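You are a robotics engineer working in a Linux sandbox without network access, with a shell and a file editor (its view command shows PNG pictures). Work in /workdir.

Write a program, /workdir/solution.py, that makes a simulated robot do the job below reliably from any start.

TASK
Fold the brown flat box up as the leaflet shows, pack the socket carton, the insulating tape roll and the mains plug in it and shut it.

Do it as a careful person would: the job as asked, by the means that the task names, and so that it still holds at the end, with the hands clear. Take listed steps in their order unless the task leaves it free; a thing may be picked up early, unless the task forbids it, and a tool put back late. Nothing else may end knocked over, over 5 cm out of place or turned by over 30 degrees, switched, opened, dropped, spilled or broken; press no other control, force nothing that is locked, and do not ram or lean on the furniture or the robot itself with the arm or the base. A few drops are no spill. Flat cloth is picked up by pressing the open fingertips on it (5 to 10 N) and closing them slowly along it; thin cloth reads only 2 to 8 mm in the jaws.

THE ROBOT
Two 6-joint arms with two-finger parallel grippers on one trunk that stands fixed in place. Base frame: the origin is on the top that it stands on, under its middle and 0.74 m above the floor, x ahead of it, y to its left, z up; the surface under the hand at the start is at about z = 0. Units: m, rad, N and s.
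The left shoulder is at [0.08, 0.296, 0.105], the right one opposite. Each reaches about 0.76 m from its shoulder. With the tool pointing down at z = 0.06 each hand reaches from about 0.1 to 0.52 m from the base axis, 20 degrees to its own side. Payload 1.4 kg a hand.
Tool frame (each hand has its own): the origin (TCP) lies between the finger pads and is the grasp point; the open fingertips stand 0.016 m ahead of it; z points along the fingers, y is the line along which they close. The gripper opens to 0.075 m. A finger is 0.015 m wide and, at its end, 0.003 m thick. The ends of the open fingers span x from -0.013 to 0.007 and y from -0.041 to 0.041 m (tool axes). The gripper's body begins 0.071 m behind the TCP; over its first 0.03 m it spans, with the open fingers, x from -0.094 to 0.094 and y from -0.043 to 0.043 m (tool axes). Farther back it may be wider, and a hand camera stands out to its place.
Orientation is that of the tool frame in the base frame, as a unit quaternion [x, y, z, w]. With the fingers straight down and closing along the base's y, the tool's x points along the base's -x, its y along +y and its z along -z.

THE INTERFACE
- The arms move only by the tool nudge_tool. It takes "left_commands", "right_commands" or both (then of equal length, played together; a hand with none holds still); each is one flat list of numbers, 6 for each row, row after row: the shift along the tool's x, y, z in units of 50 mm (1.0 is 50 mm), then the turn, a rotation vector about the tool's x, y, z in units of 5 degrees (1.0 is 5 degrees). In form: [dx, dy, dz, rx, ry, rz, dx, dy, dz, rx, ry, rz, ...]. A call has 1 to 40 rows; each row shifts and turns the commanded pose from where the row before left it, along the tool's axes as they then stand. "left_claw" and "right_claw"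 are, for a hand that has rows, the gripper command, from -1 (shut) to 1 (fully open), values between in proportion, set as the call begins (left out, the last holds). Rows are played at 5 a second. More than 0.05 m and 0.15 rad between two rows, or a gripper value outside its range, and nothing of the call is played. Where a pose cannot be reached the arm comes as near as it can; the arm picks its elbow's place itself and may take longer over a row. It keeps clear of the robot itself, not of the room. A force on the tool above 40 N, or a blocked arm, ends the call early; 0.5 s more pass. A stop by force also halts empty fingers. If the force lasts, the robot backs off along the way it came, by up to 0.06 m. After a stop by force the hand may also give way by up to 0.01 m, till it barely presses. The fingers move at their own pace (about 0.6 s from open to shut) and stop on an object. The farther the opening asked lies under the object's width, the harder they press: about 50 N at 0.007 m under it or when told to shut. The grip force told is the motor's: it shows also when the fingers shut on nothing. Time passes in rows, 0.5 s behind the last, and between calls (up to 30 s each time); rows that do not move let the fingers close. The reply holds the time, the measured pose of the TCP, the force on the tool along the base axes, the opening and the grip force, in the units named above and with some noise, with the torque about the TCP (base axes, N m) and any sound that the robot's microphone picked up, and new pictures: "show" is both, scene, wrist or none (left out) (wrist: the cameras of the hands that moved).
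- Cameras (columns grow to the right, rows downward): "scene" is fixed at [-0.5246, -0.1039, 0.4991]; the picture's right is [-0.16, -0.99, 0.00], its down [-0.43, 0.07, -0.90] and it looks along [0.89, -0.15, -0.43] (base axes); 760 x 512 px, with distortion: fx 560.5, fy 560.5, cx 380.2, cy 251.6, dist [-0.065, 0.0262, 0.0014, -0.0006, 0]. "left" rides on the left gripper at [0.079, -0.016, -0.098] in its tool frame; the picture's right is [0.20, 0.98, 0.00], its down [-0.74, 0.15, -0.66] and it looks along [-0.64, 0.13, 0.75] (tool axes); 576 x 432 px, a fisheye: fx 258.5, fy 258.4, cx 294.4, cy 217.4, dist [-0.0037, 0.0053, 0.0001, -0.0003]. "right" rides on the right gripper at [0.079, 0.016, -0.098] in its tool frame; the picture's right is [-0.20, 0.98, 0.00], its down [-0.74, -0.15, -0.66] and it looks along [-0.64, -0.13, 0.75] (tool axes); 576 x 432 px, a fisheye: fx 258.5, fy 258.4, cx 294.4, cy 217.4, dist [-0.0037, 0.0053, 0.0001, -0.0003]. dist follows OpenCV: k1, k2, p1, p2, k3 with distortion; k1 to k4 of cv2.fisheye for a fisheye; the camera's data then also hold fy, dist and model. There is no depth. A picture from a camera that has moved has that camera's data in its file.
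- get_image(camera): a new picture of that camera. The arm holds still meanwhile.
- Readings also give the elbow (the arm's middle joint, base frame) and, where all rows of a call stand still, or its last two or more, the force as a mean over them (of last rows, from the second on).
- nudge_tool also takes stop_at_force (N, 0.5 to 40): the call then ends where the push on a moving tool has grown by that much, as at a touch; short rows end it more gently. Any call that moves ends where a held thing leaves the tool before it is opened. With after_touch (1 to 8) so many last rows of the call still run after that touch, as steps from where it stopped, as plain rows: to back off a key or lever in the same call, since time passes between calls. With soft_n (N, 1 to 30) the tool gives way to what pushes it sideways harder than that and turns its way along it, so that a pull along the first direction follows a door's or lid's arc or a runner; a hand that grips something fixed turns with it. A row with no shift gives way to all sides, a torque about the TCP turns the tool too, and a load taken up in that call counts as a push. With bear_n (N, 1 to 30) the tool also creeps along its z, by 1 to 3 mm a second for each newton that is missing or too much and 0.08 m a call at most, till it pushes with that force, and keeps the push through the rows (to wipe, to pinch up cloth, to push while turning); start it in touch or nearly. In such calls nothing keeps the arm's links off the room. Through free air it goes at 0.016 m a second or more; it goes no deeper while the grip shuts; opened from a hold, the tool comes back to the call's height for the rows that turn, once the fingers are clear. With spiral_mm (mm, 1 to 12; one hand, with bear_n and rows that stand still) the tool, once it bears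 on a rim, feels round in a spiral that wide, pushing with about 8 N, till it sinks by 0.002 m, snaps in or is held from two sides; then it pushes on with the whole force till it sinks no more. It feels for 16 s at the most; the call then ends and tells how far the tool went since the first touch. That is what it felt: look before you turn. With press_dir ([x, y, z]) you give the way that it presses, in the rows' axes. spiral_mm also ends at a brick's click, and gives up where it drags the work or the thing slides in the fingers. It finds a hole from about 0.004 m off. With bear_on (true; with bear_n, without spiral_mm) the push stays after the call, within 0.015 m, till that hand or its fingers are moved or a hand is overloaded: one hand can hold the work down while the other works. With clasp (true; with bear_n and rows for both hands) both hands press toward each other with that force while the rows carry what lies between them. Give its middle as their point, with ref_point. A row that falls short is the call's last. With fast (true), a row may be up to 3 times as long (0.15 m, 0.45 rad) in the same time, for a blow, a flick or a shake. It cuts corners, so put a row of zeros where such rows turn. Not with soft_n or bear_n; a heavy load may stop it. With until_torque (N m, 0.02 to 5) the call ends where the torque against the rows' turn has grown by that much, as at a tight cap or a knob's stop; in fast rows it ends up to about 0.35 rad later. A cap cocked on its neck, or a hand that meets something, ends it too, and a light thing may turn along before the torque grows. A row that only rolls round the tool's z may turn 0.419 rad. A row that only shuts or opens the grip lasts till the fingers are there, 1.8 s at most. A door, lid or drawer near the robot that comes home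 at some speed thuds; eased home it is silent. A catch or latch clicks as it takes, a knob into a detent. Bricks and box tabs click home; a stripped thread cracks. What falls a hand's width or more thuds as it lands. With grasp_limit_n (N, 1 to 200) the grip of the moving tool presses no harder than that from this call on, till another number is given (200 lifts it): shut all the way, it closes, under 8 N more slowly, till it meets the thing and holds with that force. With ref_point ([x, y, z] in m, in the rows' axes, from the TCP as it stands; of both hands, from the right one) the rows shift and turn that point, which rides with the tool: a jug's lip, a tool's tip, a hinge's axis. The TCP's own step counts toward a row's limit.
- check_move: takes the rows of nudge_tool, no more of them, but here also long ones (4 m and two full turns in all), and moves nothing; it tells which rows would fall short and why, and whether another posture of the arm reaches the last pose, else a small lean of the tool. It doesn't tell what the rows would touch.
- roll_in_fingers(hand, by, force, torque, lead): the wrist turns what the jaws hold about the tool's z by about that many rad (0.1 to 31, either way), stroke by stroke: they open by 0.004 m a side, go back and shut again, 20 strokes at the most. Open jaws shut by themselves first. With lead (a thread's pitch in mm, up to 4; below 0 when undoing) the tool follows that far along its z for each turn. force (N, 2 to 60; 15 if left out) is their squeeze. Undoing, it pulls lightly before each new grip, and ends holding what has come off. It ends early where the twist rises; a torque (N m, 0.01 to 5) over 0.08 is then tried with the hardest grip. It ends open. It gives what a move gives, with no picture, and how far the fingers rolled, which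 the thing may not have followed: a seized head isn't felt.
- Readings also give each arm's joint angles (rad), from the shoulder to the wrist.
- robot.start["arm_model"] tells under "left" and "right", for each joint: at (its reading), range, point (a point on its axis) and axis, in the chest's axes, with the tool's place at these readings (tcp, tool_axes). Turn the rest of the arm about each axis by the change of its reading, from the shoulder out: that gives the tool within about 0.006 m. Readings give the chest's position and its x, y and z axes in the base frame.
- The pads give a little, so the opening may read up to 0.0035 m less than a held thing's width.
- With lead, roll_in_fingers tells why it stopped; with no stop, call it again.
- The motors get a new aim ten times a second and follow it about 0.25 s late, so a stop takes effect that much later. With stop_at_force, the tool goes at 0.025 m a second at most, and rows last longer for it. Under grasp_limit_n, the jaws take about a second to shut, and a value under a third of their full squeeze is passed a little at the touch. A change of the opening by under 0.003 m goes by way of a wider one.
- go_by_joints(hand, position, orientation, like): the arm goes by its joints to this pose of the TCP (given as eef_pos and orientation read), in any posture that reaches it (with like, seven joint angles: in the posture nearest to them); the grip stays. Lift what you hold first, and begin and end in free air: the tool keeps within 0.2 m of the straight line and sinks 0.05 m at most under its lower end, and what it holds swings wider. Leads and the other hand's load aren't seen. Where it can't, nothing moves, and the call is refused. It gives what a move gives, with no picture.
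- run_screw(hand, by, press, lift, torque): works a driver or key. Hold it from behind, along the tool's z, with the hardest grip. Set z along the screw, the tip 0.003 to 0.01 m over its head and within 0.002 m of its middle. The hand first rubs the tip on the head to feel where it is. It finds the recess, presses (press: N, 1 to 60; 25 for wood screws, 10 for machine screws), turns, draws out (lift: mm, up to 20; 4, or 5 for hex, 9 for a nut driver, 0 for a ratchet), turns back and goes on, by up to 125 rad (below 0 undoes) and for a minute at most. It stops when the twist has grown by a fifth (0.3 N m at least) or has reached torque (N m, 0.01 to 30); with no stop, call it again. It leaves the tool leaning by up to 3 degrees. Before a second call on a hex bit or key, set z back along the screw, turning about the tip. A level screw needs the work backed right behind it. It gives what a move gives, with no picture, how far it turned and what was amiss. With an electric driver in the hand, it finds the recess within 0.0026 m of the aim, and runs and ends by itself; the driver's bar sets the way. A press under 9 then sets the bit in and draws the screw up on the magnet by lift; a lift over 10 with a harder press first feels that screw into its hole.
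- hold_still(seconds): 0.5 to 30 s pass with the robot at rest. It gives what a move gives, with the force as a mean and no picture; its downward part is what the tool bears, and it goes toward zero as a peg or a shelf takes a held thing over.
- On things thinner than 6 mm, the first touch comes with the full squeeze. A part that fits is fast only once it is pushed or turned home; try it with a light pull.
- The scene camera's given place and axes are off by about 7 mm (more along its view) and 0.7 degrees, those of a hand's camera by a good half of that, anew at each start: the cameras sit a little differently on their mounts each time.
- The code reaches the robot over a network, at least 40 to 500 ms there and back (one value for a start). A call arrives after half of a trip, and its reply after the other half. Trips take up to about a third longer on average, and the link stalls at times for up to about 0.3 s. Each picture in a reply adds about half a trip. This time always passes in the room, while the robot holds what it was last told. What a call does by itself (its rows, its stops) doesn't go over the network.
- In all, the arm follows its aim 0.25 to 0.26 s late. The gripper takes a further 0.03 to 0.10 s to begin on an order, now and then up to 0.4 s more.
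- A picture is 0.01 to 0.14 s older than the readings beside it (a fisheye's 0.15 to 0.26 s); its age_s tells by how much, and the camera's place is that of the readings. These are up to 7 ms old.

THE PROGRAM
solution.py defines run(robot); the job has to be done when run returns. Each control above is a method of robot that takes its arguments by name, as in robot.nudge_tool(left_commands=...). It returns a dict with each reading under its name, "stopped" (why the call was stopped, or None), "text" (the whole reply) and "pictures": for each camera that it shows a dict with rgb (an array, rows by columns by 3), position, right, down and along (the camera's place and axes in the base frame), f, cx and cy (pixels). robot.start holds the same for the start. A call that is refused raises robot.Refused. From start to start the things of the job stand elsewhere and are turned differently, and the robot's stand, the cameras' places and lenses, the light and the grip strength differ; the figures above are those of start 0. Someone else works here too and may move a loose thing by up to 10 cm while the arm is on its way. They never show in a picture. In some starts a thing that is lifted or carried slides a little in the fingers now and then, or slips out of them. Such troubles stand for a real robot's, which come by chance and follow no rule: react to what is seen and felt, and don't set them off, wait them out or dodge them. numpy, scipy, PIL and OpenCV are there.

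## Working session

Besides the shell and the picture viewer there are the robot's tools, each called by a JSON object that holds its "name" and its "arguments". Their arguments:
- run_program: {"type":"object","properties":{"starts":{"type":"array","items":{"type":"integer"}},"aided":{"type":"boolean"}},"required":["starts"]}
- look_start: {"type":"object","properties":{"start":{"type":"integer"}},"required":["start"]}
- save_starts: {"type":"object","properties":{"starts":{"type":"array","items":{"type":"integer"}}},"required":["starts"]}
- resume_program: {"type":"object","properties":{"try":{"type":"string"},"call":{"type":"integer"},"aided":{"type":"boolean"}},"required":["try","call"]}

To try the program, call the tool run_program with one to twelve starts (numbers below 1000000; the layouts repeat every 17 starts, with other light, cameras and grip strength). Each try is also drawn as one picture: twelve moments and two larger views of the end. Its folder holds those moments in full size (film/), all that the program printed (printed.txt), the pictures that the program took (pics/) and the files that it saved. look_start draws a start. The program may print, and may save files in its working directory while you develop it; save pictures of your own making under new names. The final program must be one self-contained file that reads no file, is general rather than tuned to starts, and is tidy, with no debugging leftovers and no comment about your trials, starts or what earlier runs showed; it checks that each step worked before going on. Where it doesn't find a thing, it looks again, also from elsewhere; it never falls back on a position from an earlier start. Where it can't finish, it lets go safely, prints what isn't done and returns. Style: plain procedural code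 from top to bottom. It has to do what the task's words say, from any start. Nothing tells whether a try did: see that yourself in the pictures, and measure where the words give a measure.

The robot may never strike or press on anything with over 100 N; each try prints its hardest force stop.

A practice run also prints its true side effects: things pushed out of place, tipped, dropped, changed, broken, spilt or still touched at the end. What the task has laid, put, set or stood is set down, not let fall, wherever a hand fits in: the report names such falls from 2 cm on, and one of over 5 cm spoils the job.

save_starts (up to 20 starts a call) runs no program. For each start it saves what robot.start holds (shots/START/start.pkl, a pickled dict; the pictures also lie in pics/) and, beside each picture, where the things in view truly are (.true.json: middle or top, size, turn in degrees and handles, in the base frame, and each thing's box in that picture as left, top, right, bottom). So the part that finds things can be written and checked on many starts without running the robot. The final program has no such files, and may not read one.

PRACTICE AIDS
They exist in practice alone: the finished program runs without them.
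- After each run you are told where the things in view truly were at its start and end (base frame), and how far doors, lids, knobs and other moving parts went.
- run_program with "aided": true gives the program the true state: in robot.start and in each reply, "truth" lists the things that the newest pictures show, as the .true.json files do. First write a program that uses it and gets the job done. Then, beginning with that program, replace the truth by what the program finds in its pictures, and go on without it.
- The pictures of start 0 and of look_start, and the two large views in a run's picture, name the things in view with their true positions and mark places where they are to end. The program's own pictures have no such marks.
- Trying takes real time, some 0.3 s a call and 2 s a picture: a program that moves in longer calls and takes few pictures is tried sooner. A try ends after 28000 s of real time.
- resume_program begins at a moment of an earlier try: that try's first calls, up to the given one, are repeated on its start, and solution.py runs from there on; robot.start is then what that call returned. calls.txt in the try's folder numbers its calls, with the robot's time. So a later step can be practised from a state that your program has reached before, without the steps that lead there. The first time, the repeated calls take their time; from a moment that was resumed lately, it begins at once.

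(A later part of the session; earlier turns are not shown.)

```bash
cd /workdir && ls -la . src dev && cat mk lg && cat src/10_geometry.py src/20_arms.py
```

```text
.:
total 96
drwxr-xr-x 10 agent agent  4096 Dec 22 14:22 .
drwxr-xr-x 22 root  root   4096 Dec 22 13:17 ..
drwxr-xr-x  2 agent agent  4096 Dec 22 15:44 __pycache__
drwxr-xr-x  2 agent agent  4096 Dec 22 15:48 dev
-rwxr-xr-x  1 agent agent   142 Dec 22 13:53 lg
-rwxr-xr-x  1 agent agent   233 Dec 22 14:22 mk
drwxr-xr-x  2 agent agent  4096 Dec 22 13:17 pics
drwxr-xr-x 50 agent agent  4096 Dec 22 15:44 runs
drwxr-xr-x 39 agent agent  4096 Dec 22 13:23 shots
-rw-r--r--  1 agent agent 48412 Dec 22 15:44 solution.py
drwxr-xr-x  2 agent agent  4096 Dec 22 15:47 src
drwxr-xr-x  3 agent agent  4096 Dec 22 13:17 start0
drwxr-xr-x  2 agent agent  4096 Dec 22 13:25 v

dev:
total 2960
drwxr-xr-x  2 agent agent    4096 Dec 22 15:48 .
drwxr-xr-x 10 agent agent    4096 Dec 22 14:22 ..
-rw-r--r--  1 agent agent    1932 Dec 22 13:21 base0.py
-rw-r--r--  1 agent agent    2949 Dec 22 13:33 base1.py
-rw-r--r--  1 agent agent    2046 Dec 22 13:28 base2.py
-rw-r--r--  1 agent agent 2760128 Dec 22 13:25 blank.npy
-rw-r--r--  1 agent agent    1860 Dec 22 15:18 clear.py
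-rw-r--r--  1 agent agent    5307 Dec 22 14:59 dbg.py
-rw-r--r--  1 agent agent     566 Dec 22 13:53 e1.py
-rw-r--r--  1 agent agent     834 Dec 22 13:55 e2.py
-rw-r--r--  1 agent agent      53 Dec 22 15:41 e3.py
-rw-r--r--  1 agent agent     457 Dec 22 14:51 ed.py
-rw-r--r--  1 agent agent     923 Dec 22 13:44 errfit.py
-rw-r--r--  1 agent agent    1546 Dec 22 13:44 errfit2.py
-rw-r--r--  1 agent agent    1492 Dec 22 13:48 exp.py
-rw-r--r--  1 agent agent    1638 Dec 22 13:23 exp1.py
-rw-r--r--  1 agent agent    1841 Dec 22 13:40 exp_lift.py
-rw-r--r--  1 agent agent    1076 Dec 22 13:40 exp_views.py
-rw-r--r--  1 agent agent    2181 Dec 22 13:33 kin.py
-rwxr-xr-x  1 agent agent      60 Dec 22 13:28 last
-rw-r--r--  1 agent agent    2850 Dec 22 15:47 lib.py
-rw-r--r--  1 agent agent    3833 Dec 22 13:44 pnp.py
-rw-r--r--  1 agent agent     467 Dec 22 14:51 pv.py
-rw-r--r--  1 agent agent  121753 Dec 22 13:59 sight.pkl
-rw-r--r--  1 agent agent   12048 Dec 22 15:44 steps.py
-rw-r--r--  1 agent agent     617 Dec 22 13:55 t1.py
-rw-r--r--  1 agent agent     550 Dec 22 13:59 t2.py
-rw-r--r--  1 agent agent    1671 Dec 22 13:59 t3.py
-rw-r--r--  1 agent agent     549 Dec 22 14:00 t4.py
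-rw-r--r--  1 agent agent    1294 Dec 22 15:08 t5.py
-rw-r--r--  1 agent agent    1184 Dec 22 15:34 t6.py
-rw-r--r--  1 agent agent     835 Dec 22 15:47 t7.py
-rw-r--r--  1 agent agent     666 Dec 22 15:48 t8.py
-rw-r--r--  1 agent agent    2144 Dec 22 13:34 tools.py
-rw-r--r--  1 agent agent    1396 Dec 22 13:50 track.py

src:
total 44
drwxr-xr-x  2 agent agent 4096 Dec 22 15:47 .
drwxr-xr-x 10 agent agent 4096 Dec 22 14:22 ..
-rw-r--r--  1 agent agent 1898 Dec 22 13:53 10_geometry.py
-rw-r--r--  1 agent agent 7465 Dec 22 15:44 20_arms.py
-rw-r--r--  1 agent agent 3102 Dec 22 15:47 30_cameras.py
-rw-r--r--  1 agent agent 7767 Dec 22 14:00 40_blank.py
-rw-r--r--  1 agent agent 2062 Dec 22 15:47 50_model.py
-rw-r--r--  1 agent agent 3977 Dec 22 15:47 55_fit.py
-rw-r--r--  1 agent agent 1214 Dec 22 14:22 70_fold.py
#!/bin/bash
# usage: ./mk exp_file [mark.pkl]
cd /workdir
cat src/[1-8]*.py dev/dbg.py dev/steps.py > solution.py
[ -n "$2" ] && echo "BLOB = '$(base64 -w0 $2)'" >> solution.py
cat $1 >> solution.py
python3 -m py_compile solution.py
#!/bin/bash
n=${1:-$(ls /workdir/runs | tail -1 | cut -c1-3)}
for d in /workdir/runs/${n}*; do echo "== $(basename $d)"; cat $d/log.txt; done
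"""Fold a flat mailer box, pack three things in it and shut it.

Lengths are in millimetres and angles in degrees, except joint angles (radians).
A pose is a 4 x 4 matrix. The pose of a hand has its origin between the fingertips.
"""
import cv2
import numpy as np
from numpy.linalg import inv, norm
from scipy.optimize import least_squares
from scipy.spatial.transform import Rotation

X, Y, Z = np.eye(3)


class GiveUp(Exception):
    """A step could not be done."""


# ---------------------------------------------------------------- geometry

def cos(deg):
    return np.cos(np.radians(deg))


def sin(deg):
    return np.sin(np.radians(deg))


def wrap(deg):
    return (deg + 180) % 360 - 180


def heading(v):
    return np.degrees(np.arctan2(v[1], v[0]))


def unit(v):
    v = np.asarray(v, float)
    return v / (norm(v, axis=-1, keepdims=True) + 1e-12)


def shift(v):
    pose = np.eye(4)
    pose[:3, 3] = v
    return pose


def turn(axis, deg, about=(0, 0, 0)):
    x, y, z = axis
    cross = np.array([[0, -z, y], [z, 0, -x], [-y, x, 0]])
    pose = np.eye(4)
    pose[:3, :3] += sin(deg) * cross + (1 - cos(deg)) * cross @ cross
    pose[:3, 3] = about - pose[:3, :3] @ about
    return pose


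def on_table(x, y, yaw):
    return shift([x, y, 0]) @ turn(Z, yaw)


def apply(pose, points):
    return np.asarray(points, float) @ pose[:3, :3].T + pose[:3, 3]


def from_vector(v):
    """The pose of a shift and a rotation vector."""
    return shift(v[:3]) @ turn(unit(v[3:]), norm(v[3:]))


def to_vector(pose):
    return np.r_[pose[:3, 3], np.degrees(Rotation.from_matrix(pose[:3, :3]).as_rotvec())]


def aim(point, along, camera_side):
    """The pose at a point with z along the fingers and x toward the hand camera's side."""
    z = unit(along)
    y = unit(np.cross(z, camera_side))
    pose = shift(point)
    pose[:3, :3] = np.c_[np.cross(y, z), y, z]
    return pose


# ---------------------------------------------------------------- the arms

HANDS = ("left", "right")
SIGN = {"left": 1, "right": -1}
OTHER = {"left": "right", "right": "left"}
SHOULDER = {hand: np.array([60.0, 300 * SIGN[hand], 105]) for hand in HANDS}
UPPER_ARM, FOREARM, WRIST, HAND_LENGTH, CRANK, TIP = 264, 252.2, 74, 182.3, 44, 16
ELBOW_KINK = 0.2401
JOINT_LOW = np.array([-2.583, -1.535, 0.035, -1.535, 0.035, -2.059])
JOINT_HIGH = np.array([2.583, 2.059, 3.054, 1.535, 3.106, 2.059])
JOINT_STIFFNESS = np.array([80e3, 80e3, 80e3, 40e3, 10e3, 10e3])
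OPEN = 75

state = {}


def forward(hand, q):
    """The hand's pose at these joint angles, and a point on and the axis of each joint."""
    m = -SIGN[hand]
    a = np.degrees(q)
    base = shift(SHOULDER[hand]) @ turn(Z, m * a[0])
    shoulder = base @ shift(20 * X) @ turn(Y, a[1])
    elbow = shoulder @ shift(UPPER_ARM * Z) @ turn(Y, np.degrees(q[2] - ELBOW_KINK))
    wrist = elbow @ shift(FOREARM * Z) @ turn(Y, np.degrees(q[3] + ELBOW_KINK))
    palm = wrist @ shift(WRIST * Z) @ turn(X, m * (a[4] - 90)) @ turn(Z, m * a[5])
    points = np.array([link[:3, 3] for link in (base, shoulder, elbow, wrist, palm, palm)])
    axes = np.array([m * Z, base[:3, 1], base[:3, 1], base[:3, 1], m * wrist[:3, 0], m * palm[:3, 2]])
    return palm @ shift([CRANK, 0, HAND_LENGTH]), points, axes


def inverse(hand, pose):
    """The joint angles for a pose, and how far they keep from their limits."""
    m = -SIGN[hand]
    palm = apply(pose, [-CRANK, 0, -HAND_LENGTH]) - SHOULDER[hand]
    local = turn(Z, -heading(palm)) @ pose
    pitch = np.arctan2(local[0, 2], local[2, 2]) % (2 * np.pi)
    side = -np.arcsin(np.clip(local[1, 2], -1, 1))
    roll = np.arctan2(local[1, 0], local[1, 1])
    out, up = norm(palm[:2]) - 20 - WRIST * np.sin(pitch), palm[2] - WRIST * np.cos(pitch)
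    stretch = (out**2 + up**2 - UPPER_ARM**2 - FOREARM**2) / (2 * UPPER_ARM * FOREARM)
    bend = np.arccos(np.clip(stretch, -1, 1))
    lift = np.arctan2(out, up) - np.arctan2(FOREARM * np.sin(bend), UPPER_ARM + FOREARM * np.cos(bend))
    q = np.array([m * np.radians(heading(palm)), lift, bend + ELBOW_KINK,
                  pitch - lift - bend - ELBOW_KINK, np.pi / 2 + m * side, m * roll])
    return q, min(np.min(q - JOINT_LOW), np.min(JOINT_HIGH - q), 0.97 - stretch)


def read_pose(hand):
    pose = shift(1000 * np.array(state["reply"][hand + "_eef_pos"]))
    pose[:3, :3] = Rotation.from_quat(state["reply"][hand + "_orientation"]).as_matrix()
    return pose @ shift(TIP * Z)


def read_opening(hand):
    return 1000 * state["reply"][hand + "_opening"]


def base_error(hand, errors):
    return shift(SHOULDER[hand]) @ from_vector(errors[hand]["base"]) @ shift(-SHOULDER[hand])


def calibrated(hand, q, errors):
    """Where the hand truly is when the motors read these joint angles."""
    return base_error(hand, errors) @ forward(hand, q + errors[hand]["joints"])[0]


def command_for(hand, pose):
    """What the motors must be told for the hand to be truly at this pose."""
    q = inverse(hand, inv(base_error(hand, state["errors"])) @ pose)[0]
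    return forward(hand, q - state["errors"][hand]["joints"])[0]


def true_pose(hand):
    return calibrated(hand, inverse(hand, read_pose(hand))[0], state["errors"])


def goal_pose(hand):
    return calibrated(hand, inverse(hand, state["command"][hand])[0], state["errors"])


def pressing(hand, pose, force):
    """The pose to command so that the soft arm, stopped at this pose, pushes with this force."""
    q = inverse(hand, pose)[0]
    _, points, axes = forward(hand, q)
    return forward(hand, q + np.cross(axes, pose[:3, 3] - points) @ force / JOINT_STIFFNESS)[0]


def play(paths, jaws=None, **options):
    """Send true poses, one for each row; tell whether all of them were played."""
    for first in range(0, max(map(len, paths.values())), 40):
        order = dict(options)
        for hand, path in paths.items():
            rows = []
            for pose in path[first:first + 40]:
                command = command_for(hand, pose)
                step = shift(TIP * Z) @ inv(state["command"][hand]) @ command @ shift(-TIP * Z)
                rows += (to_vector(step) / [50, 50, 50, 5, 5, 5]).tolist()
                state["command"][hand] = command
            order[hand + "_commands"] = rows
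            if jaws and hand in jaws and first == 0:
                order[hand + "_claw"] = float(2 * jaws[hand] / OPEN - 1)
        reply = state["reply"] = state["robot"].nudge_tool(**order)
        halted = [hand for hand in HANDS if reply["stopped"] or any(hand + " hand out of" in key for key in reply)]
        for hand in halted:
            state["command"][hand] = read_pose(hand)
            state["adrift"].add(hand)
        if halted:
            return False
    return True


def straight(hand, start, end, part):
    return start @ from_vector(part * to_vector(inv(start) @ end))


def swung(hand, start, end, part):
    """Between two poses by the joints, but without sinking on the way."""
    pose = forward(hand, (1 - part) * inverse(hand, start)[0] + part * inverse(hand, end)[0])[0]
    pose[2, 3] = max(pose[2, 3], (1 - part) * start[2, 3] + part * end[2, 3])
    return pose


def move(goals, speed=100, jaws=None, between=straight, **options):
    """Take each hand through its list of poses, at about this speed in mm/s."""
    paths = {hand: [goal_pose(hand)] for hand in goals}
    for k in range(max(map(len, goals.values()))):
        legs = {hand: (paths[hand][-1], poses[min(k, len(poses) - 1)]) for hand, poses in goals.items()}
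        rows = 1
        for hand, leg in legs.items():
            marks = [between(hand, *leg, part) for part in np.linspace(0, 1, 5)]
            steps = 4 * np.array([to_vector(inv(a) @ b) for a, b in zip(marks, marks[1:])])
            rows = max(rows, norm(steps[:, :3], axis=1).max() * 5 / speed, norm(steps[:, 3:], axis=1).max() / 7)
        rows = int(np.ceil(rows))
        for hand, leg in legs.items():
            paths[hand] += [between(hand, *leg, (i + 1) / rows) for i in range(rows)]
    return play({hand: path[1:] for hand, path in paths.items()}, jaws, **options)


def travel(goals, jaws=None, speed=190):
    """Take hands through free air. After a stop, tie the command to a known pose again."""
    move(goals, speed, jaws, swung)
    for hand in state["adrift"] & set(goals):
        command = command_for(hand, goals[hand][-1])
        state["reply"] = state["robot"].go_by_joints(
            hand=hand, position=(apply(command, -TIP * Z) / 1000).tolist(),
            orientation=Rotation.from_matrix(command[:3, :3]).as_quat().tolist(),
            like=np.insert(inverse(hand, command)[0], 2, 0).tolist())
        state["command"][hand] = command
        state["adrift"].remove(hand)


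def set_jaws(hand, opening, **options):
    play({hand: [goal_pose(hand)] * 4}, {hand: opening}, **options)
    return read_opening(hand)


def wait(seconds):
    state["reply"] = state["robot"].hold_still(seconds=seconds)


def reachable(hand, pose):
    """Whether the joints allow the pose and the hand keeps clear of its own base and the pole."""
    corners = apply(pose, [[0, 0, 0], [95, 0, -120], [-90, 0, -80], [-CRANK, 0, -HAND_LENGTH]])[:, :2]
    clear = norm(corners - SHOULDER[hand][:2], axis=1).min() > 100 and norm(corners, axis=1).min() > 100
    return clear and min(inverse(hand, pose)[1], inverse(hand, command_for(hand, pose))[1]) > 0.03
```

```bash
cd /workdir && cat src/30_cameras.py src/40_blank.py
```

```text
# ---------------------------------------------------------------- the cameras

def make_view(name, picture):
    """A picture with its lens, the camera's place as told and a map of its colours."""
    told = shift(1000 * np.array(picture["position"]))
    axes = np.c_[picture["right"], picture["down"], picture["along"]]
    told[:3, :3] = Rotation.from_matrix(axes).as_matrix()
    rgb = cv2.GaussianBlur(picture["rgb"].astype(np.float32), (0, 0), 0.7)
    view = {"name": name, "rgb": rgb, "told": told, "fisheye": picture.get("model") == "fisheye",
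            "focal": np.array([picture["f"], picture.get("fy", picture["f"])]),
            "centre": np.array([picture["cx"], picture["cy"]]),
            "dist": np.array(picture.get("dist", np.zeros(5)), float)}
    if name in HANDS:
        view["joints"] = inverse(name, read_pose(name))[0]
        view["told"] = inv(read_pose(name)) @ told
    view["pose"] = camera_pose(view, state["errors"])
    return {**view, **card_maps(rgb)}


def card_maps(rgb):
    """For each pixel: 1 for card and -1 for green, and the slope of the brightness on the card."""
    card = is_card(rgb).astype(np.float32)
    light = np.log(rgb[..., 0] + 15)
    slope = np.dstack([*np.gradient(light)[::-1], cv2.dilate(card, np.ones((3, 3)))])
    return {"card": card - is_green(rgb), "slope": slope}


def camera_pose(view, errors):
    name = view["name"]
    pose = view["told"] @ from_vector(errors[name]["mount"])
    return calibrated(name, view["joints"], errors) @ pose if name in HANDS else pose


def take_view(name):
    return make_view(name, state["robot"].get_image(camera=name)["pictures"][name])


def project(view, points):
    local = apply(inv(view["pose"]), points)
    k = view["dist"]
    if view["fisheye"]:
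        angle = np.arctan2(norm(local[..., :2], axis=-1, keepdims=True), local[..., 2:])
        flat = unit(local[..., :2]) * angle * np.polyval([k[3], k[2], k[1], k[0], 1], angle**2)
    else:
        flat = local[..., :2] / np.maximum(local[..., 2:], 1)
        r2 = np.minimum(np.sum(flat**2, axis=-1, keepdims=True), 2)
        skew = np.array([k[3], k[2]])
        flat = flat * (np.polyval([k[4], k[1], k[0], 1], r2) + 2 * (np.clip(flat, -2, 2) @ skew)[..., None]) + r2 * skew
    return flat * view["focal"] + view["centre"]


def sample(image, pixels):
    pixels = np.clip(pixels, -9, 9999).astype(np.float32)
    return cv2.remap(image, pixels[..., 0], pixels[..., 1], cv2.INTER_LINEAR)


def plan_view(view, corner, size, cell, height):
    """The picture laid onto a level plane: rows run along x and columns along y."""
    x, y = np.meshgrid(*(corner[i] + np.arange(0, size[i], cell) for i in range(2)), indexing="ij")
    return sample(view["rgb"], project(view, np.dstack([x, y, np.full(x.shape, height)])))


def redness(rgb):
    return (rgb[..., 0] - rgb[..., 1]) / (rgb[..., 0] + rgb[..., 1] + 10)


def is_card(rgb):
    return (redness(rgb) > 0.03) & (rgb[..., 2] > 0.35 * rgb[..., 1]) & (rgb[..., 2] < 0.88 * rgb[..., 1])


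def is_green(rgb):
    return (redness(rgb) < -0.08) & (rgb[..., 1] > rgb[..., 2])


# ---------------------------------------------------------------- the flat blank

HALF_OUTLINE = [(0, -156), (34, -156), (34, -159), (68, -159), (68, -156), (87, -156), (89.5, -113.5),
                (89.5, -106.5), (91.5, -106.5), (91.5, -58.5), (94.5, -58.5), (94.5, -115.7), (125, -115.7),
                (135.5, -96), (135.5, -58.5), (137, -58.5), (137, 58.5), (135.3, 58.5), (135.1, 93), (125, 112.2),
                (94.5, 112.2), (94.5, 58.5), (91.5, 58.5), (91.5, 106.6), (87.5, 106.6), (87.5, 113), (100.5, 120),
                (113, 133), (124.4, 155), (124.4, 200.5), (87.5, 215), (87.5, 220), (83, 220), (71, 258), (0, 258)]
OUTLINE = np.array([(x, y, 3) for x, y in HALF_OUTLINE] + [(-x, y, 3) for x, y in HALF_OUTLINE[-2:0:-1]])
TABLE_CORNER, TABLE_SIZE = np.array([-300, -800]), (1200, 1600)


def edge_points(corners, gap):
    """Points along a closed polygon, and the direction of the edge at each."""
    points, directions = [], []
    for a, b in zip(corners, np.roll(corners, -1, axis=0)):
        for distance in np.arange(3, norm(b - a) - 2, gap):
            points.append(a + distance * unit(b - a))
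            directions.append(unit(b - a))
    return np.array(points), np.array(directions)


def find_blank(views):
    """Where the flat outline best covers the card colour: x, y and yaw, and the share that agrees."""
    cell, radius = 5, 58
    plans = [plan_view(view, TABLE_CORNER, TABLE_SIZE, cell, 3) for view in views]
    evidence = np.sign(sum(is_card(plan) * 1.0 - is_green(plan) for plan in plans)).astype(np.float32)
    best, place = 0, None
    for yaw in range(0, 360, 3):
        shape = np.zeros((2 * radius + 1,) * 2, np.float32)
        corners = apply(turn(Z, yaw), OUTLINE)[:, 1::-1] / cell + radius
        cv2.fillPoly(shape, [np.round(corners).astype(np.int32)], 1)
        _, score, _, (column, row) = cv2.minMaxLoc(cv2.filter2D(evidence, -1, shape / shape.sum()))
        if score > best:
            best, place = score, np.r_[TABLE_CORNER + cell * np.array([row, column]), wrap(yaw)].astype(float)
    return place, best


def match_outline(view, points, directions, window):
    """For points on the card's rim, the nearby pixel where card gives way to green."""
    pixels = project(view, points)
    along = unit(project(view, points + directions) - pixels)
    normals = np.c_[-along[:, 1], along[:, 0]]
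    offsets = np.arange(-window - 3, window + 3.01, 0.5)
    rgb = sample(view["rgb"], pixels[:, None] + normals[:, None] * offsets[:, None])
    drop = rgb[:, 5:-7, 0] - rgb[:, 7:-5, 0]
    rim = drop * is_card(rgb[:, :-12]) * is_green(rgb[:, 12:])
    i, k = np.arange(len(points)), np.clip(np.argmax(rim, axis=1), 1, drop.shape[1] - 2)
    before, peak, after = drop[i, k - 1], drop[i, k], drop[i, k + 1]
    offset = offsets[k + 6] + np.clip(0.25 * (before - after) / np.minimum(before - 2 * peak + after, -1e-3), -1, 1)
    return rim[i, k] > 8, pixels + normals * offset[:, None], normals


def sight_blank(view, place):
    """The camera's pose in the flat blank's frame, with its covariance; None if the outline is not seen."""
    points, directions = edge_points(OUTLINE, 4)
    guess = inv(on_table(*place)) @ view["pose"]
    change = np.zeros(6)
    for window in (40, 25, 12, 6, 3, 2.5) if view["fisheye"] else (12, 6, 3, 2):
        seen, pixels, normals = match_outline(dict(view, pose=guess @ from_vector(change)), points, directions, window)
        if seen.sum() < 50:
            return None

        def misfit(v):
            gaps = project(dict(view, pose=guess @ from_vector(v)), points[seen]) - pixels[seen]
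            return np.r_[np.sum(gaps * normals[seen], axis=1), v[:3] * window / 60]

        fit = least_squares(misfit, change, loss="cauchy", f_scale=window / 6, x_scale=[3, 3, 3, 1, 1, 1])
        change = fit.x
    if np.median(np.abs(fit.fun)) > 0.6:
        return None
    return guess @ from_vector(change), inv(fit.jac.T @ fit.jac)


def unpack_errors(v):
    """The errors of the arms and cameras, from numbers in units of their usual size."""
    errors = {"scene": {"mount": v[36:42] * [7, 7, 12, 0.7, 0.7, 0.7]}}
    for hand, part in zip(HANDS, v[:36].reshape(2, 3, 6)):
        errors[hand] = {"joints": part[0] * [0.015, 0.015, 0.015, 0.04, 0.04, 0.04],
                        "base": part[1] * [3, 3, 3, 0.5, 0.5, 0.5], "mount": part[2] * [3, 3, 3, 0.3, 0.3, 0.3]}
    return errors


def calibrate(sightings, places):
    """Fit the errors of the arms and cameras, and the blank's places, to all sightings of the blank."""
    def blanks(v):
        return np.array(places) + v[42:].reshape(-1, 3) * [50, 50, 10]

    def misfit(v):
        errors, frames = unpack_errors(v), [on_table(*place) for place in blanks(v)]
        gaps = [v]
        for view, index, pose, covariance in sightings:
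            slack = np.diag([0.3, 0.3, 0.3, 0.01, 0.01, 0.01]) * (view["name"] in HANDS)
            gap = to_vector(inv(frames[index] @ pose) @ camera_pose(view, errors))
            gap = np.linalg.solve(np.linalg.cholesky(covariance / 2 + slack), gap)
            gaps.append(gap / np.sqrt(1 + norm(gap) / 8))
        return np.concatenate(gaps)

    v = np.zeros(42 + 3 * len(places))
    for _ in range(2):
        v = least_squares(misfit, v, x_scale=30, max_nfev=6).x
        gaps = norm(misfit(v)[len(v):].reshape(-1, 6), axis=1)
        DEBUG("calib", np.round(gaps, 1), np.round(blanks(v), 1))
        sightings[:] = [sighting for sighting, gap in zip(sightings, gaps) if gap < 6]
    state["errors"] = unpack_errors(v)
    return list(blanks(v))


def rest_pose(hand):
    return aim([290, 300 * SIGN[hand], 130], [0.1, -0.45 * SIGN[hand], -1], [-0.4, SIGN[hand], 0])


def survey_poses(hand, place):
    """Varied poses from which the hand's camera sees the blank."""
    poses = []
    for x, y, lean, sway, roll, height in (
            (0, 30, 25, 0, 0, 150), (0, -50, 5, 0, -70, 90), (70, -40, 35, 30, 50, 70), (0, 60, 5, 0, 70, 90),
            (-70, -40, 35, -30, -50, 70), (0, 120, 20, 25, -30, 110), (0, -60, 20, -25, 30, 110),
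            (-70, 60, 45, 0, 90, 80), (70, 60, 45, 0, -90, 80), (0, -90, 0, 0, 0, 70)):
        target = apply(on_table(*place), [x, y, 0])
        for extra in (0, 15, -15):
            facing = turn(Z, heading(target - SHOULDER[hand])) @ turn(Y, -lean - extra) @ turn(X, sway) @ turn(Z, roll)
            pose = shift(target) @ facing @ aim([0, 0, 0], -Z, -X)
            sight = pose[:3, :3] @ [-0.35, 0, 0.94]
            pose = pose @ shift(-35 * X)
            pose = shift(sight * (height - pose[2, 3]) / sight[2]) @ pose
            if reachable(hand, pose) and norm(pose[:2, 3] - target[:2]) < 200:
                poses.append(pose)
                break
    return sorted(poses, key=lambda pose: inverse(hand, pose)[0][5])


def survey(sightings, places):
    """Look at the blank in its newest place with all cameras, and calibrate on it."""
    views = [take_view("scene")]
    for hand in HANDS:
        for pose in survey_poses(hand, places[-1]):
            if norm(pose[:2, 3] - goal_pose(OTHER[hand])[:2, 3]) > 190:
                travel({hand: [pose, pose, pose]})
                views.append(take_view(hand))
        travel({hand: [rest_pose(hand)]})
    for view in views:
        found = sight_blank(view, places[-1])
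        DEBUG(view["name"], found is not None and np.round(to_vector(inv(view["pose"]) @ on_table(*places[-1]) @ found[0]), 1))
        if found:
            sightings.append((view, len(places) - 1, *found))
    places[:] = calibrate(sightings, places)


def begin(robot):
    state.clear()
    state.update(robot=robot, reply=robot.start, adrift=set(HANDS), errors=unpack_errors(np.zeros(42)))
    state["command"] = {hand: read_pose(hand) for hand in HANDS}
```

```bash
cd /workdir && cat src/50_model.py src/55_fit.py src/70_fold.py dev/dbg.py
```

```text
# ---------------------------------------------------------------- the box as hinged panels
# Box frame: origin under the middle of the floor, x toward the right side, y toward the lid.
# A panel: its parent, a point on its hinge, the hinge's axis and its outline on the flat blank.

def strip(near, far, near_half, far_half):
    return [(-near_half, near), (near_half, near), (far_half, far), (-far_half, far)]


PANELS = {
    "floor": (None, (0, 0), X, strip(-61.5, 61.5, 91.5, 91.5)),
    "front wall": ("floor", (0, -61.5), -X, strip(-61.5, -106.5, 91.5, 91.5)),
    "wall top": ("front wall", (0, -106.5), -X, strip(-106.5, -113.5, 89.5, 89.5)),
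    "inner wall": ("wall top", (0, -113.5), -X, strip(-113.5, -156, 89.5, 87)),
    "back wall": ("floor", (0, 61.5), X, strip(61.5, 106.5, 91.5, 91.5)),
    "lid": ("back wall", (0, 106.5), X, strip(106.5, 220, 87.5, 87.5)),
    "flap": ("lid", (0, 220), X, strip(220, 258, 83, 71)),
}
PLACE = ("x", "y", "yaw")
END = {1: "right ", -1: "left "}
for end, prefix in END.items():
    for part, parent, hinge, axis, corners in (
            ("side", "floor", (91.5, 0), -end * Y, [(91.5, -58.5), (137, -58.5), (137, 58.5), (91.5, 58.5)]),
            ("front ear", prefix + "side", (0, -58.3), -X,
             [(94.5, -58.3), (94.5, -115.7), (125, -115.7), (135.5, -96), (135.5, -58.3)]),
            ("back ear", prefix + "side", (0, 58.3), X,
             [(94.5, 58.3), (135.3, 58.3), (135.1, 93), (125, 112.2), (94.5, 112.2)]),
            ("wing", "lid", (86, 0), -end * Y,
             [(86, 112.2), (100.5, 120), (113, 133), (124.4, 155), (124.4, 200.5), (86, 215.6)])):
        PANELS[prefix + part] = (parent, (end * hinge[0], hinge[1]), axis, [(end * x, y) for x, y in corners])


def panel_poses(angles):
    """For each panel, what takes its points from the flat blank to the box folded by these angles."""
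    poses = {None: np.eye(4)}
    for name, (parent, hinge, axis, _) in PANELS.items():
        poses[name] = poses[parent] @ turn(axis, angles.get(name, 0), (*hinge, 1.5))
    return poses


def card_mesh():
    """The panels as arrays: their rings for drawing, their bounding lines, and points along their edges."""
    rings, bounds, edges = [], [], []
    for index, (_, _, _, corners) in enumerate(PANELS.values()):
        corners = np.c_[cv2.convexHull(np.float32(corners))[:, 0], np.full(len(corners), 1.5)]
        ahead = np.roll(corners, -1, axis=0)
        ring = np.concatenate([np.linspace(a, b, 2 + int(norm(b - a) / 25))[:-1] for a, b in zip(corners, ahead)])
        rings.append([np.pad(ring, ((0, 28 - len(ring)), (0, 0)), "edge") + z * Z for z in (-1.5, 0, 1.5)])
        outward = np.cross(unit(ahead - corners), Z)
        bounds.append(np.resize(np.c_[outward[:, :2], -np.sum(outward * corners, axis=1)], (6, 3)))
        points, directions = edge_points(corners, 6)
        edges.append(np.c_[np.full(len(points), index), points, directions])
    edges = np.concatenate(edges)
    return np.array(rings), np.array(bounds), edges[:, 0].astype(int), edges[:, 1:4], edges[:, 4:]


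RINGS, BOUNDS, EDGE_PANEL, EDGE_POINT, EDGE_DIRECTION = card_mesh()


def cover_score(view, poses):
    """How much card colour the panels cover in the picture, less the green that they cover."""
    rings = RINGS @ poses[:, None, :3, :3].swapaxes(2, 3) + poses[:, None, None, :3, 3]
    mask = np.zeros(view["card"].shape, np.uint8)
    for ring in np.round(8 * project(view, rings)).astype(np.int32).reshape(-1, RINGS.shape[2], 2):
        cv2.fillPoly(mask, [ring], 1, shift=3)
    return cv2.mean(view["card"], mask)[0] * cv2.countNonZero(mask)


def edge_score(view, poses):
    """How well the panels' visible edges lie on steps of brightness."""
    eye, back = view["pose"][:3, 3], inv(poses)
    rotations = poses[EDGE_PANEL, :3, :3]
    points = (rotations @ EDGE_POINT[..., None])[..., 0] + poses[EDGE_PANEL, :3, 3]
    directions = (rotations @ EDGE_DIRECTION[..., None])[..., 0]
    near = (back[:, :3, :3] @ eye + back[:, :3, 3])[:, None]
    far = (points + 4 * unit(eye - points)) @ back[:, :3, :3].swapaxes(1, 2) + back[:, None, :3, 3]
    part = (near[..., 2:] - 1.5) / (near[..., 2:] - far[..., 2:] + 1e-9)
    crossing = (near + part * (far - near))[..., :2] @ BOUNDS[..., :2].swapaxes(1, 2) + BOUNDS[:, None, :, 2]
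    seen = ~np.any((crossing.max(axis=2) < 0) & (part[..., 0] > 0) & (part[..., 0] < 1), axis=0)
    faces = points[seen] + np.array([-1.5, 1.5])[:, None, None] * rotations[seen, :, 2]
    pixels = project(view, faces)
    along = unit(project(view, faces + directions[seen]) - pixels)
    slope = sample(view["slope"], pixels)
    across = np.abs(slope[..., 0] * along[..., 1] - slope[..., 1] * along[..., 0])
    lengthwise = np.abs(np.sum(slope[..., :2] * along, axis=-1))
    return np.sum(slope[..., 2] * (across / (across + lengthwise + 0.03) - 0.25))


def box_score(views, box):
    frame = on_table(box["x"], box["y"], box["yaw"])
    poses = frame @ np.array(list(panel_poses(box).values())[1:])
    score = 0
    for view in views:
        pixel_size = norm(view["pose"][:3, 3] - frame[:3, 3]) / view["focal"][0]
        score += cover_score(view, poses) * pixel_size + edge_score(view, poses) * 8 / max(pixel_size, 1)
    return score


def fit_box(views, box, spans):
    """Fit the box's place and the named folds to the pictures; spans tells how far each may be off."""
    box = dict(box)
    best = box_score(views, box)
    for share, count in ((1, 8), (0.5, 6), (0.15, 3), (0.05, 2)):
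        for name, span in spans.items():
            reach = max(span * share, 0.6 if name in PLACE else 2)
            steps = count if name in PLACE else max(count // 2, int(reach / 3.5))
            for value in box[name] + np.linspace(-reach, reach, 2 * steps):
                if name in PLACE or -5 < value < 125:
                    score = box_score(views, {**box, name: value})
                    if score > best + 0.3 * abs(value - box[name]):
                        best, box[name] = score, value
    return box


# ---------------------------------------------------------------- folding

def leaning(toward, deg):
    """The direction of fingers that point down and, by so many degrees, toward somewhere."""
    return sin(deg) * unit(toward) - cos(deg) * Z


def at_box(hand, point, along, camera_side, opening=0, finger=-Z, force=(0, 0, 0)):
    """A pose given in the box frame. With open jaws, the point is the tip of the finger on the named side."""
    pose = aim(point, along, camera_side)
    pose = state["frame"] @ pose @ shift(-np.sign(pose[:3, 1] @ finger) * opening / 2 * Y)
    CHECK(hand, pose, opening)
    return pressing(hand, pose, state["frame"][:3, :3] @ force)


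def hold_down(hand, point, along, camera_side, force=20):
    point = np.array(point, float)
    travel({hand: [at_box(hand, point + 65 * Z, along, camera_side)]}, {hand: 0})
    move({hand: [at_box(hand, point + 2 * Z, along, camera_side),
                 at_box(hand, point, along, camera_side, force=-force * Z)]}, 60)


def rise(*hands, height=70):
    """Take the push off, then lift the hands straight up."""
    move({hand: [true_pose(hand), shift(max(height - true_pose(hand)[2, 3], 0) * Z) @ true_pose(hand)] for hand in hands})


import pickle, builtins, time, traceback
np.set_printoptions(precision=2, suppress=True, linewidth=200)
SHORT = {"left side": "Ls", "right side": "Rs", "left front ear": "Lf", "right front ear": "Rf", "left back ear": "Lb", "right back ear": "Rb",
         "front wall": "fw", "wall top": "wt", "inner wall": "iw", "back wall": "bw", "lid": "lid", "left lid wing": "Lw", "right lid wing": "Rw", "lid flap": "fl"}
TRUTH = {}
CALLS = [0]
def DEBUG(*a):
    with open("log.txt", "a") as f:
        builtins.print(*a, file=f)

class Spy:
    def __init__(self, robot):
        self.r = robot; self.start = robot.start; self.Refused = robot.Refused
        self.note(robot.start)
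    def note(self, r):
        for t in r.get("truth", []): TRUTH[t["name"]] = dict(t, call=CALLS[0])
    def __getattr__(self, name):
        def call(**kw):
            CALLS[0] += 1
            r = getattr(self.r, name)(**kw)
            self.note(r)
            odd = [(k, v) for k, v in r.items() if not k.startswith(("left_", "right_", "chest", "time", "text", "pictures", "truth", "left joints", "right joints")) and v]
            if odd: DEBUG("   !", CALLS[0], odd)
            return r
        return call

_make_view = make_view
def make_view(name, picture):
    v = _make_view(name, picture)
    with open("views.pkl", "ab") as f:
        pickle.dump(dict({k: x for k, x in v.items() if k != "rgb"}, call=CALLS[0], truth=dict(TRUTH), box=dict(state.get("box", {}))), f)
    return v

def true_place():
    b = TRUTH["brown flat box"]
    return np.array([1000 * b["centre"][0], 1000 * b["centre"][1], b["yaw"]])
def now(s):
    return TRUTH["brown flat box " + {v: k for k, v in SHORT.items()}.get(s, s)]["now"]
def ang(tag="", *hands):
    b = TRUTH.get("brown flat box", {})
    box = (b.get("centre"), b.get("yaw"), b.get("tilt"))
    s = ""
    for h in hands:
        B = state.get("frame", np.eye(4))
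        s += " %s[%.0f %.0f %.1f] F[%.0f %.0f %.0f] o%.1f" % (h[0], *(inv(B) @ true_pose(h))[:3, 3], *(B[:3, :3].T @ state["reply"][h + "_ft_force"]), read_opening(h))
    DEBUG(CALLS[0], tag + s, "|", " ".join("%s=%.0f%s" % (s, TRUTH["brown flat box " + n]["now"], "" if TRUTH["brown flat box " + n]["call"] == CALLS[0] else "?") for n, s in SHORT.items() if "brown flat box " + n in TRUTH and abs(TRUTH["brown flat box " + n]["now"] - state.setdefault("last", {}).get(n, 0)) > 1.5), box if box != state.get("lastbox") else "")
    for n in SHORT:
        if "brown flat box " + n in TRUTH and abs(now(n) - state.setdefault("last", {}).get(n, 0)) > 1.5: state["last"][n] = now(n)
    state["lastbox"] = box
def mark(name):
    with open(name + ".pkl", "wb") as f:
        pickle.dump(({k: v for k, v in state.items() if k not in ("robot", "reply")}, TRUTH, CALLS[0]), f)
    DEBUG("MARK", name, CALLS[0], "t", state["reply"].get("time"))
def resume(robot, blob):
    import base64
    st, tr, n = pickle.loads(base64.b64decode(blob))
    TRUTH.update(tr); CALLS[0] = n
    state.update(st); state["robot"] = Spy(robot); state["reply"] = robot.start; state["last"] = {}
    if "left_eef_pos" not in robot.start: wait(0.5)

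def CHECK(hand, pose):
    if not reachable(hand, pose): DEBUG("   unreachable?", hand, pose[:3, 3], inverse(hand, pose))
def tframe():
    state["frame"] = on_table(*(true_place() + state["bias"]))
def snap(*names):
    return [take_view(n) for n in names or ("scene", "left", "right")]
def startup(robot):
    begin(Spy(robot))
    travel({h: [rest_pose(h)] for h in HANDS}, {h: 0 for h in HANDS})
    places, sightings = [true_place()], []
    survey(sightings, places)
    G = on_table(*true_place()) @ inv(on_table(*places[-1]))
    for h in HANDS:
        state["errors"][h]["base"] = to_vector(shift(-SHOULDER[h]) @ G @ base_error(h, state["errors"]) @ shift(SHOULDER[h]))
    v = take_view("scene")
    state["errors"]["scene"]["mount"] = to_vector(inv(v["told"]) @ G @ v["pose"])
    state["bias"] = np.zeros(3)
    tframe(); mark("cal")

from scipy.spatial import ConvexHull
def pieces(hand, o):
    out = []
    for s in (1, -1):
        L = [(0, -6, 2.9), (-25, -25, 6), (-52, -50, 16), (-75, -60, 24)]
        for a, b in zip(L, L[1:]):
            out.append([(x, s * (o / 2 + y), z) for z, x0, t in (a, b) for x in (x0, 7) for y in (0, t)])
    out.append([(x, y, z) for x in (-95, 7) for y in (-43, 43) for z in (-72, -105)])
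    out.append([(-44 + 30 * cos(a), 30 * sin(a), z) for a in range(0, 360, 45) for z in (-105, -215)])
    out.append([(84 + x, -16 * SIGN[hand] + y, -120 + z) for x in (-14, 14) for y in (-14, 14) for z in (-14, 14)])
    return [np.array(p, float) for p in out]
def cloud(ps):
    return np.concatenate([(p[:, None] * t + p[None] * (1 - t)).reshape(-1, 3) for p in ps for t in (0.25, 0.5)])
def CHECK(hand, pose, opening=0):
    msg = []
    if not reachable(hand, pose): msg += ["unreachable", inverse(hand, pose)[0]]
    P = apply(pose, cloud(pieces(hand, opening)))
    if P[:, 2].min() < -1: msg += ["table", round(P[:, 2].min())]
    o = OTHER[hand]
    Q = apply(inv(true_pose(o)), P)
    d = min((Q @ e[:, :3].T + e[:, 3]).max(1).min() for e in (ConvexHull(p).equations for p in pieces(o, read_opening(o))))
    if d < 6: msg += ["other hand", round(d)]
    if msg: DEBUG("   ?", hand, (inv(state["frame"]) @ pose)[:3, 3].round(), *msg)
```

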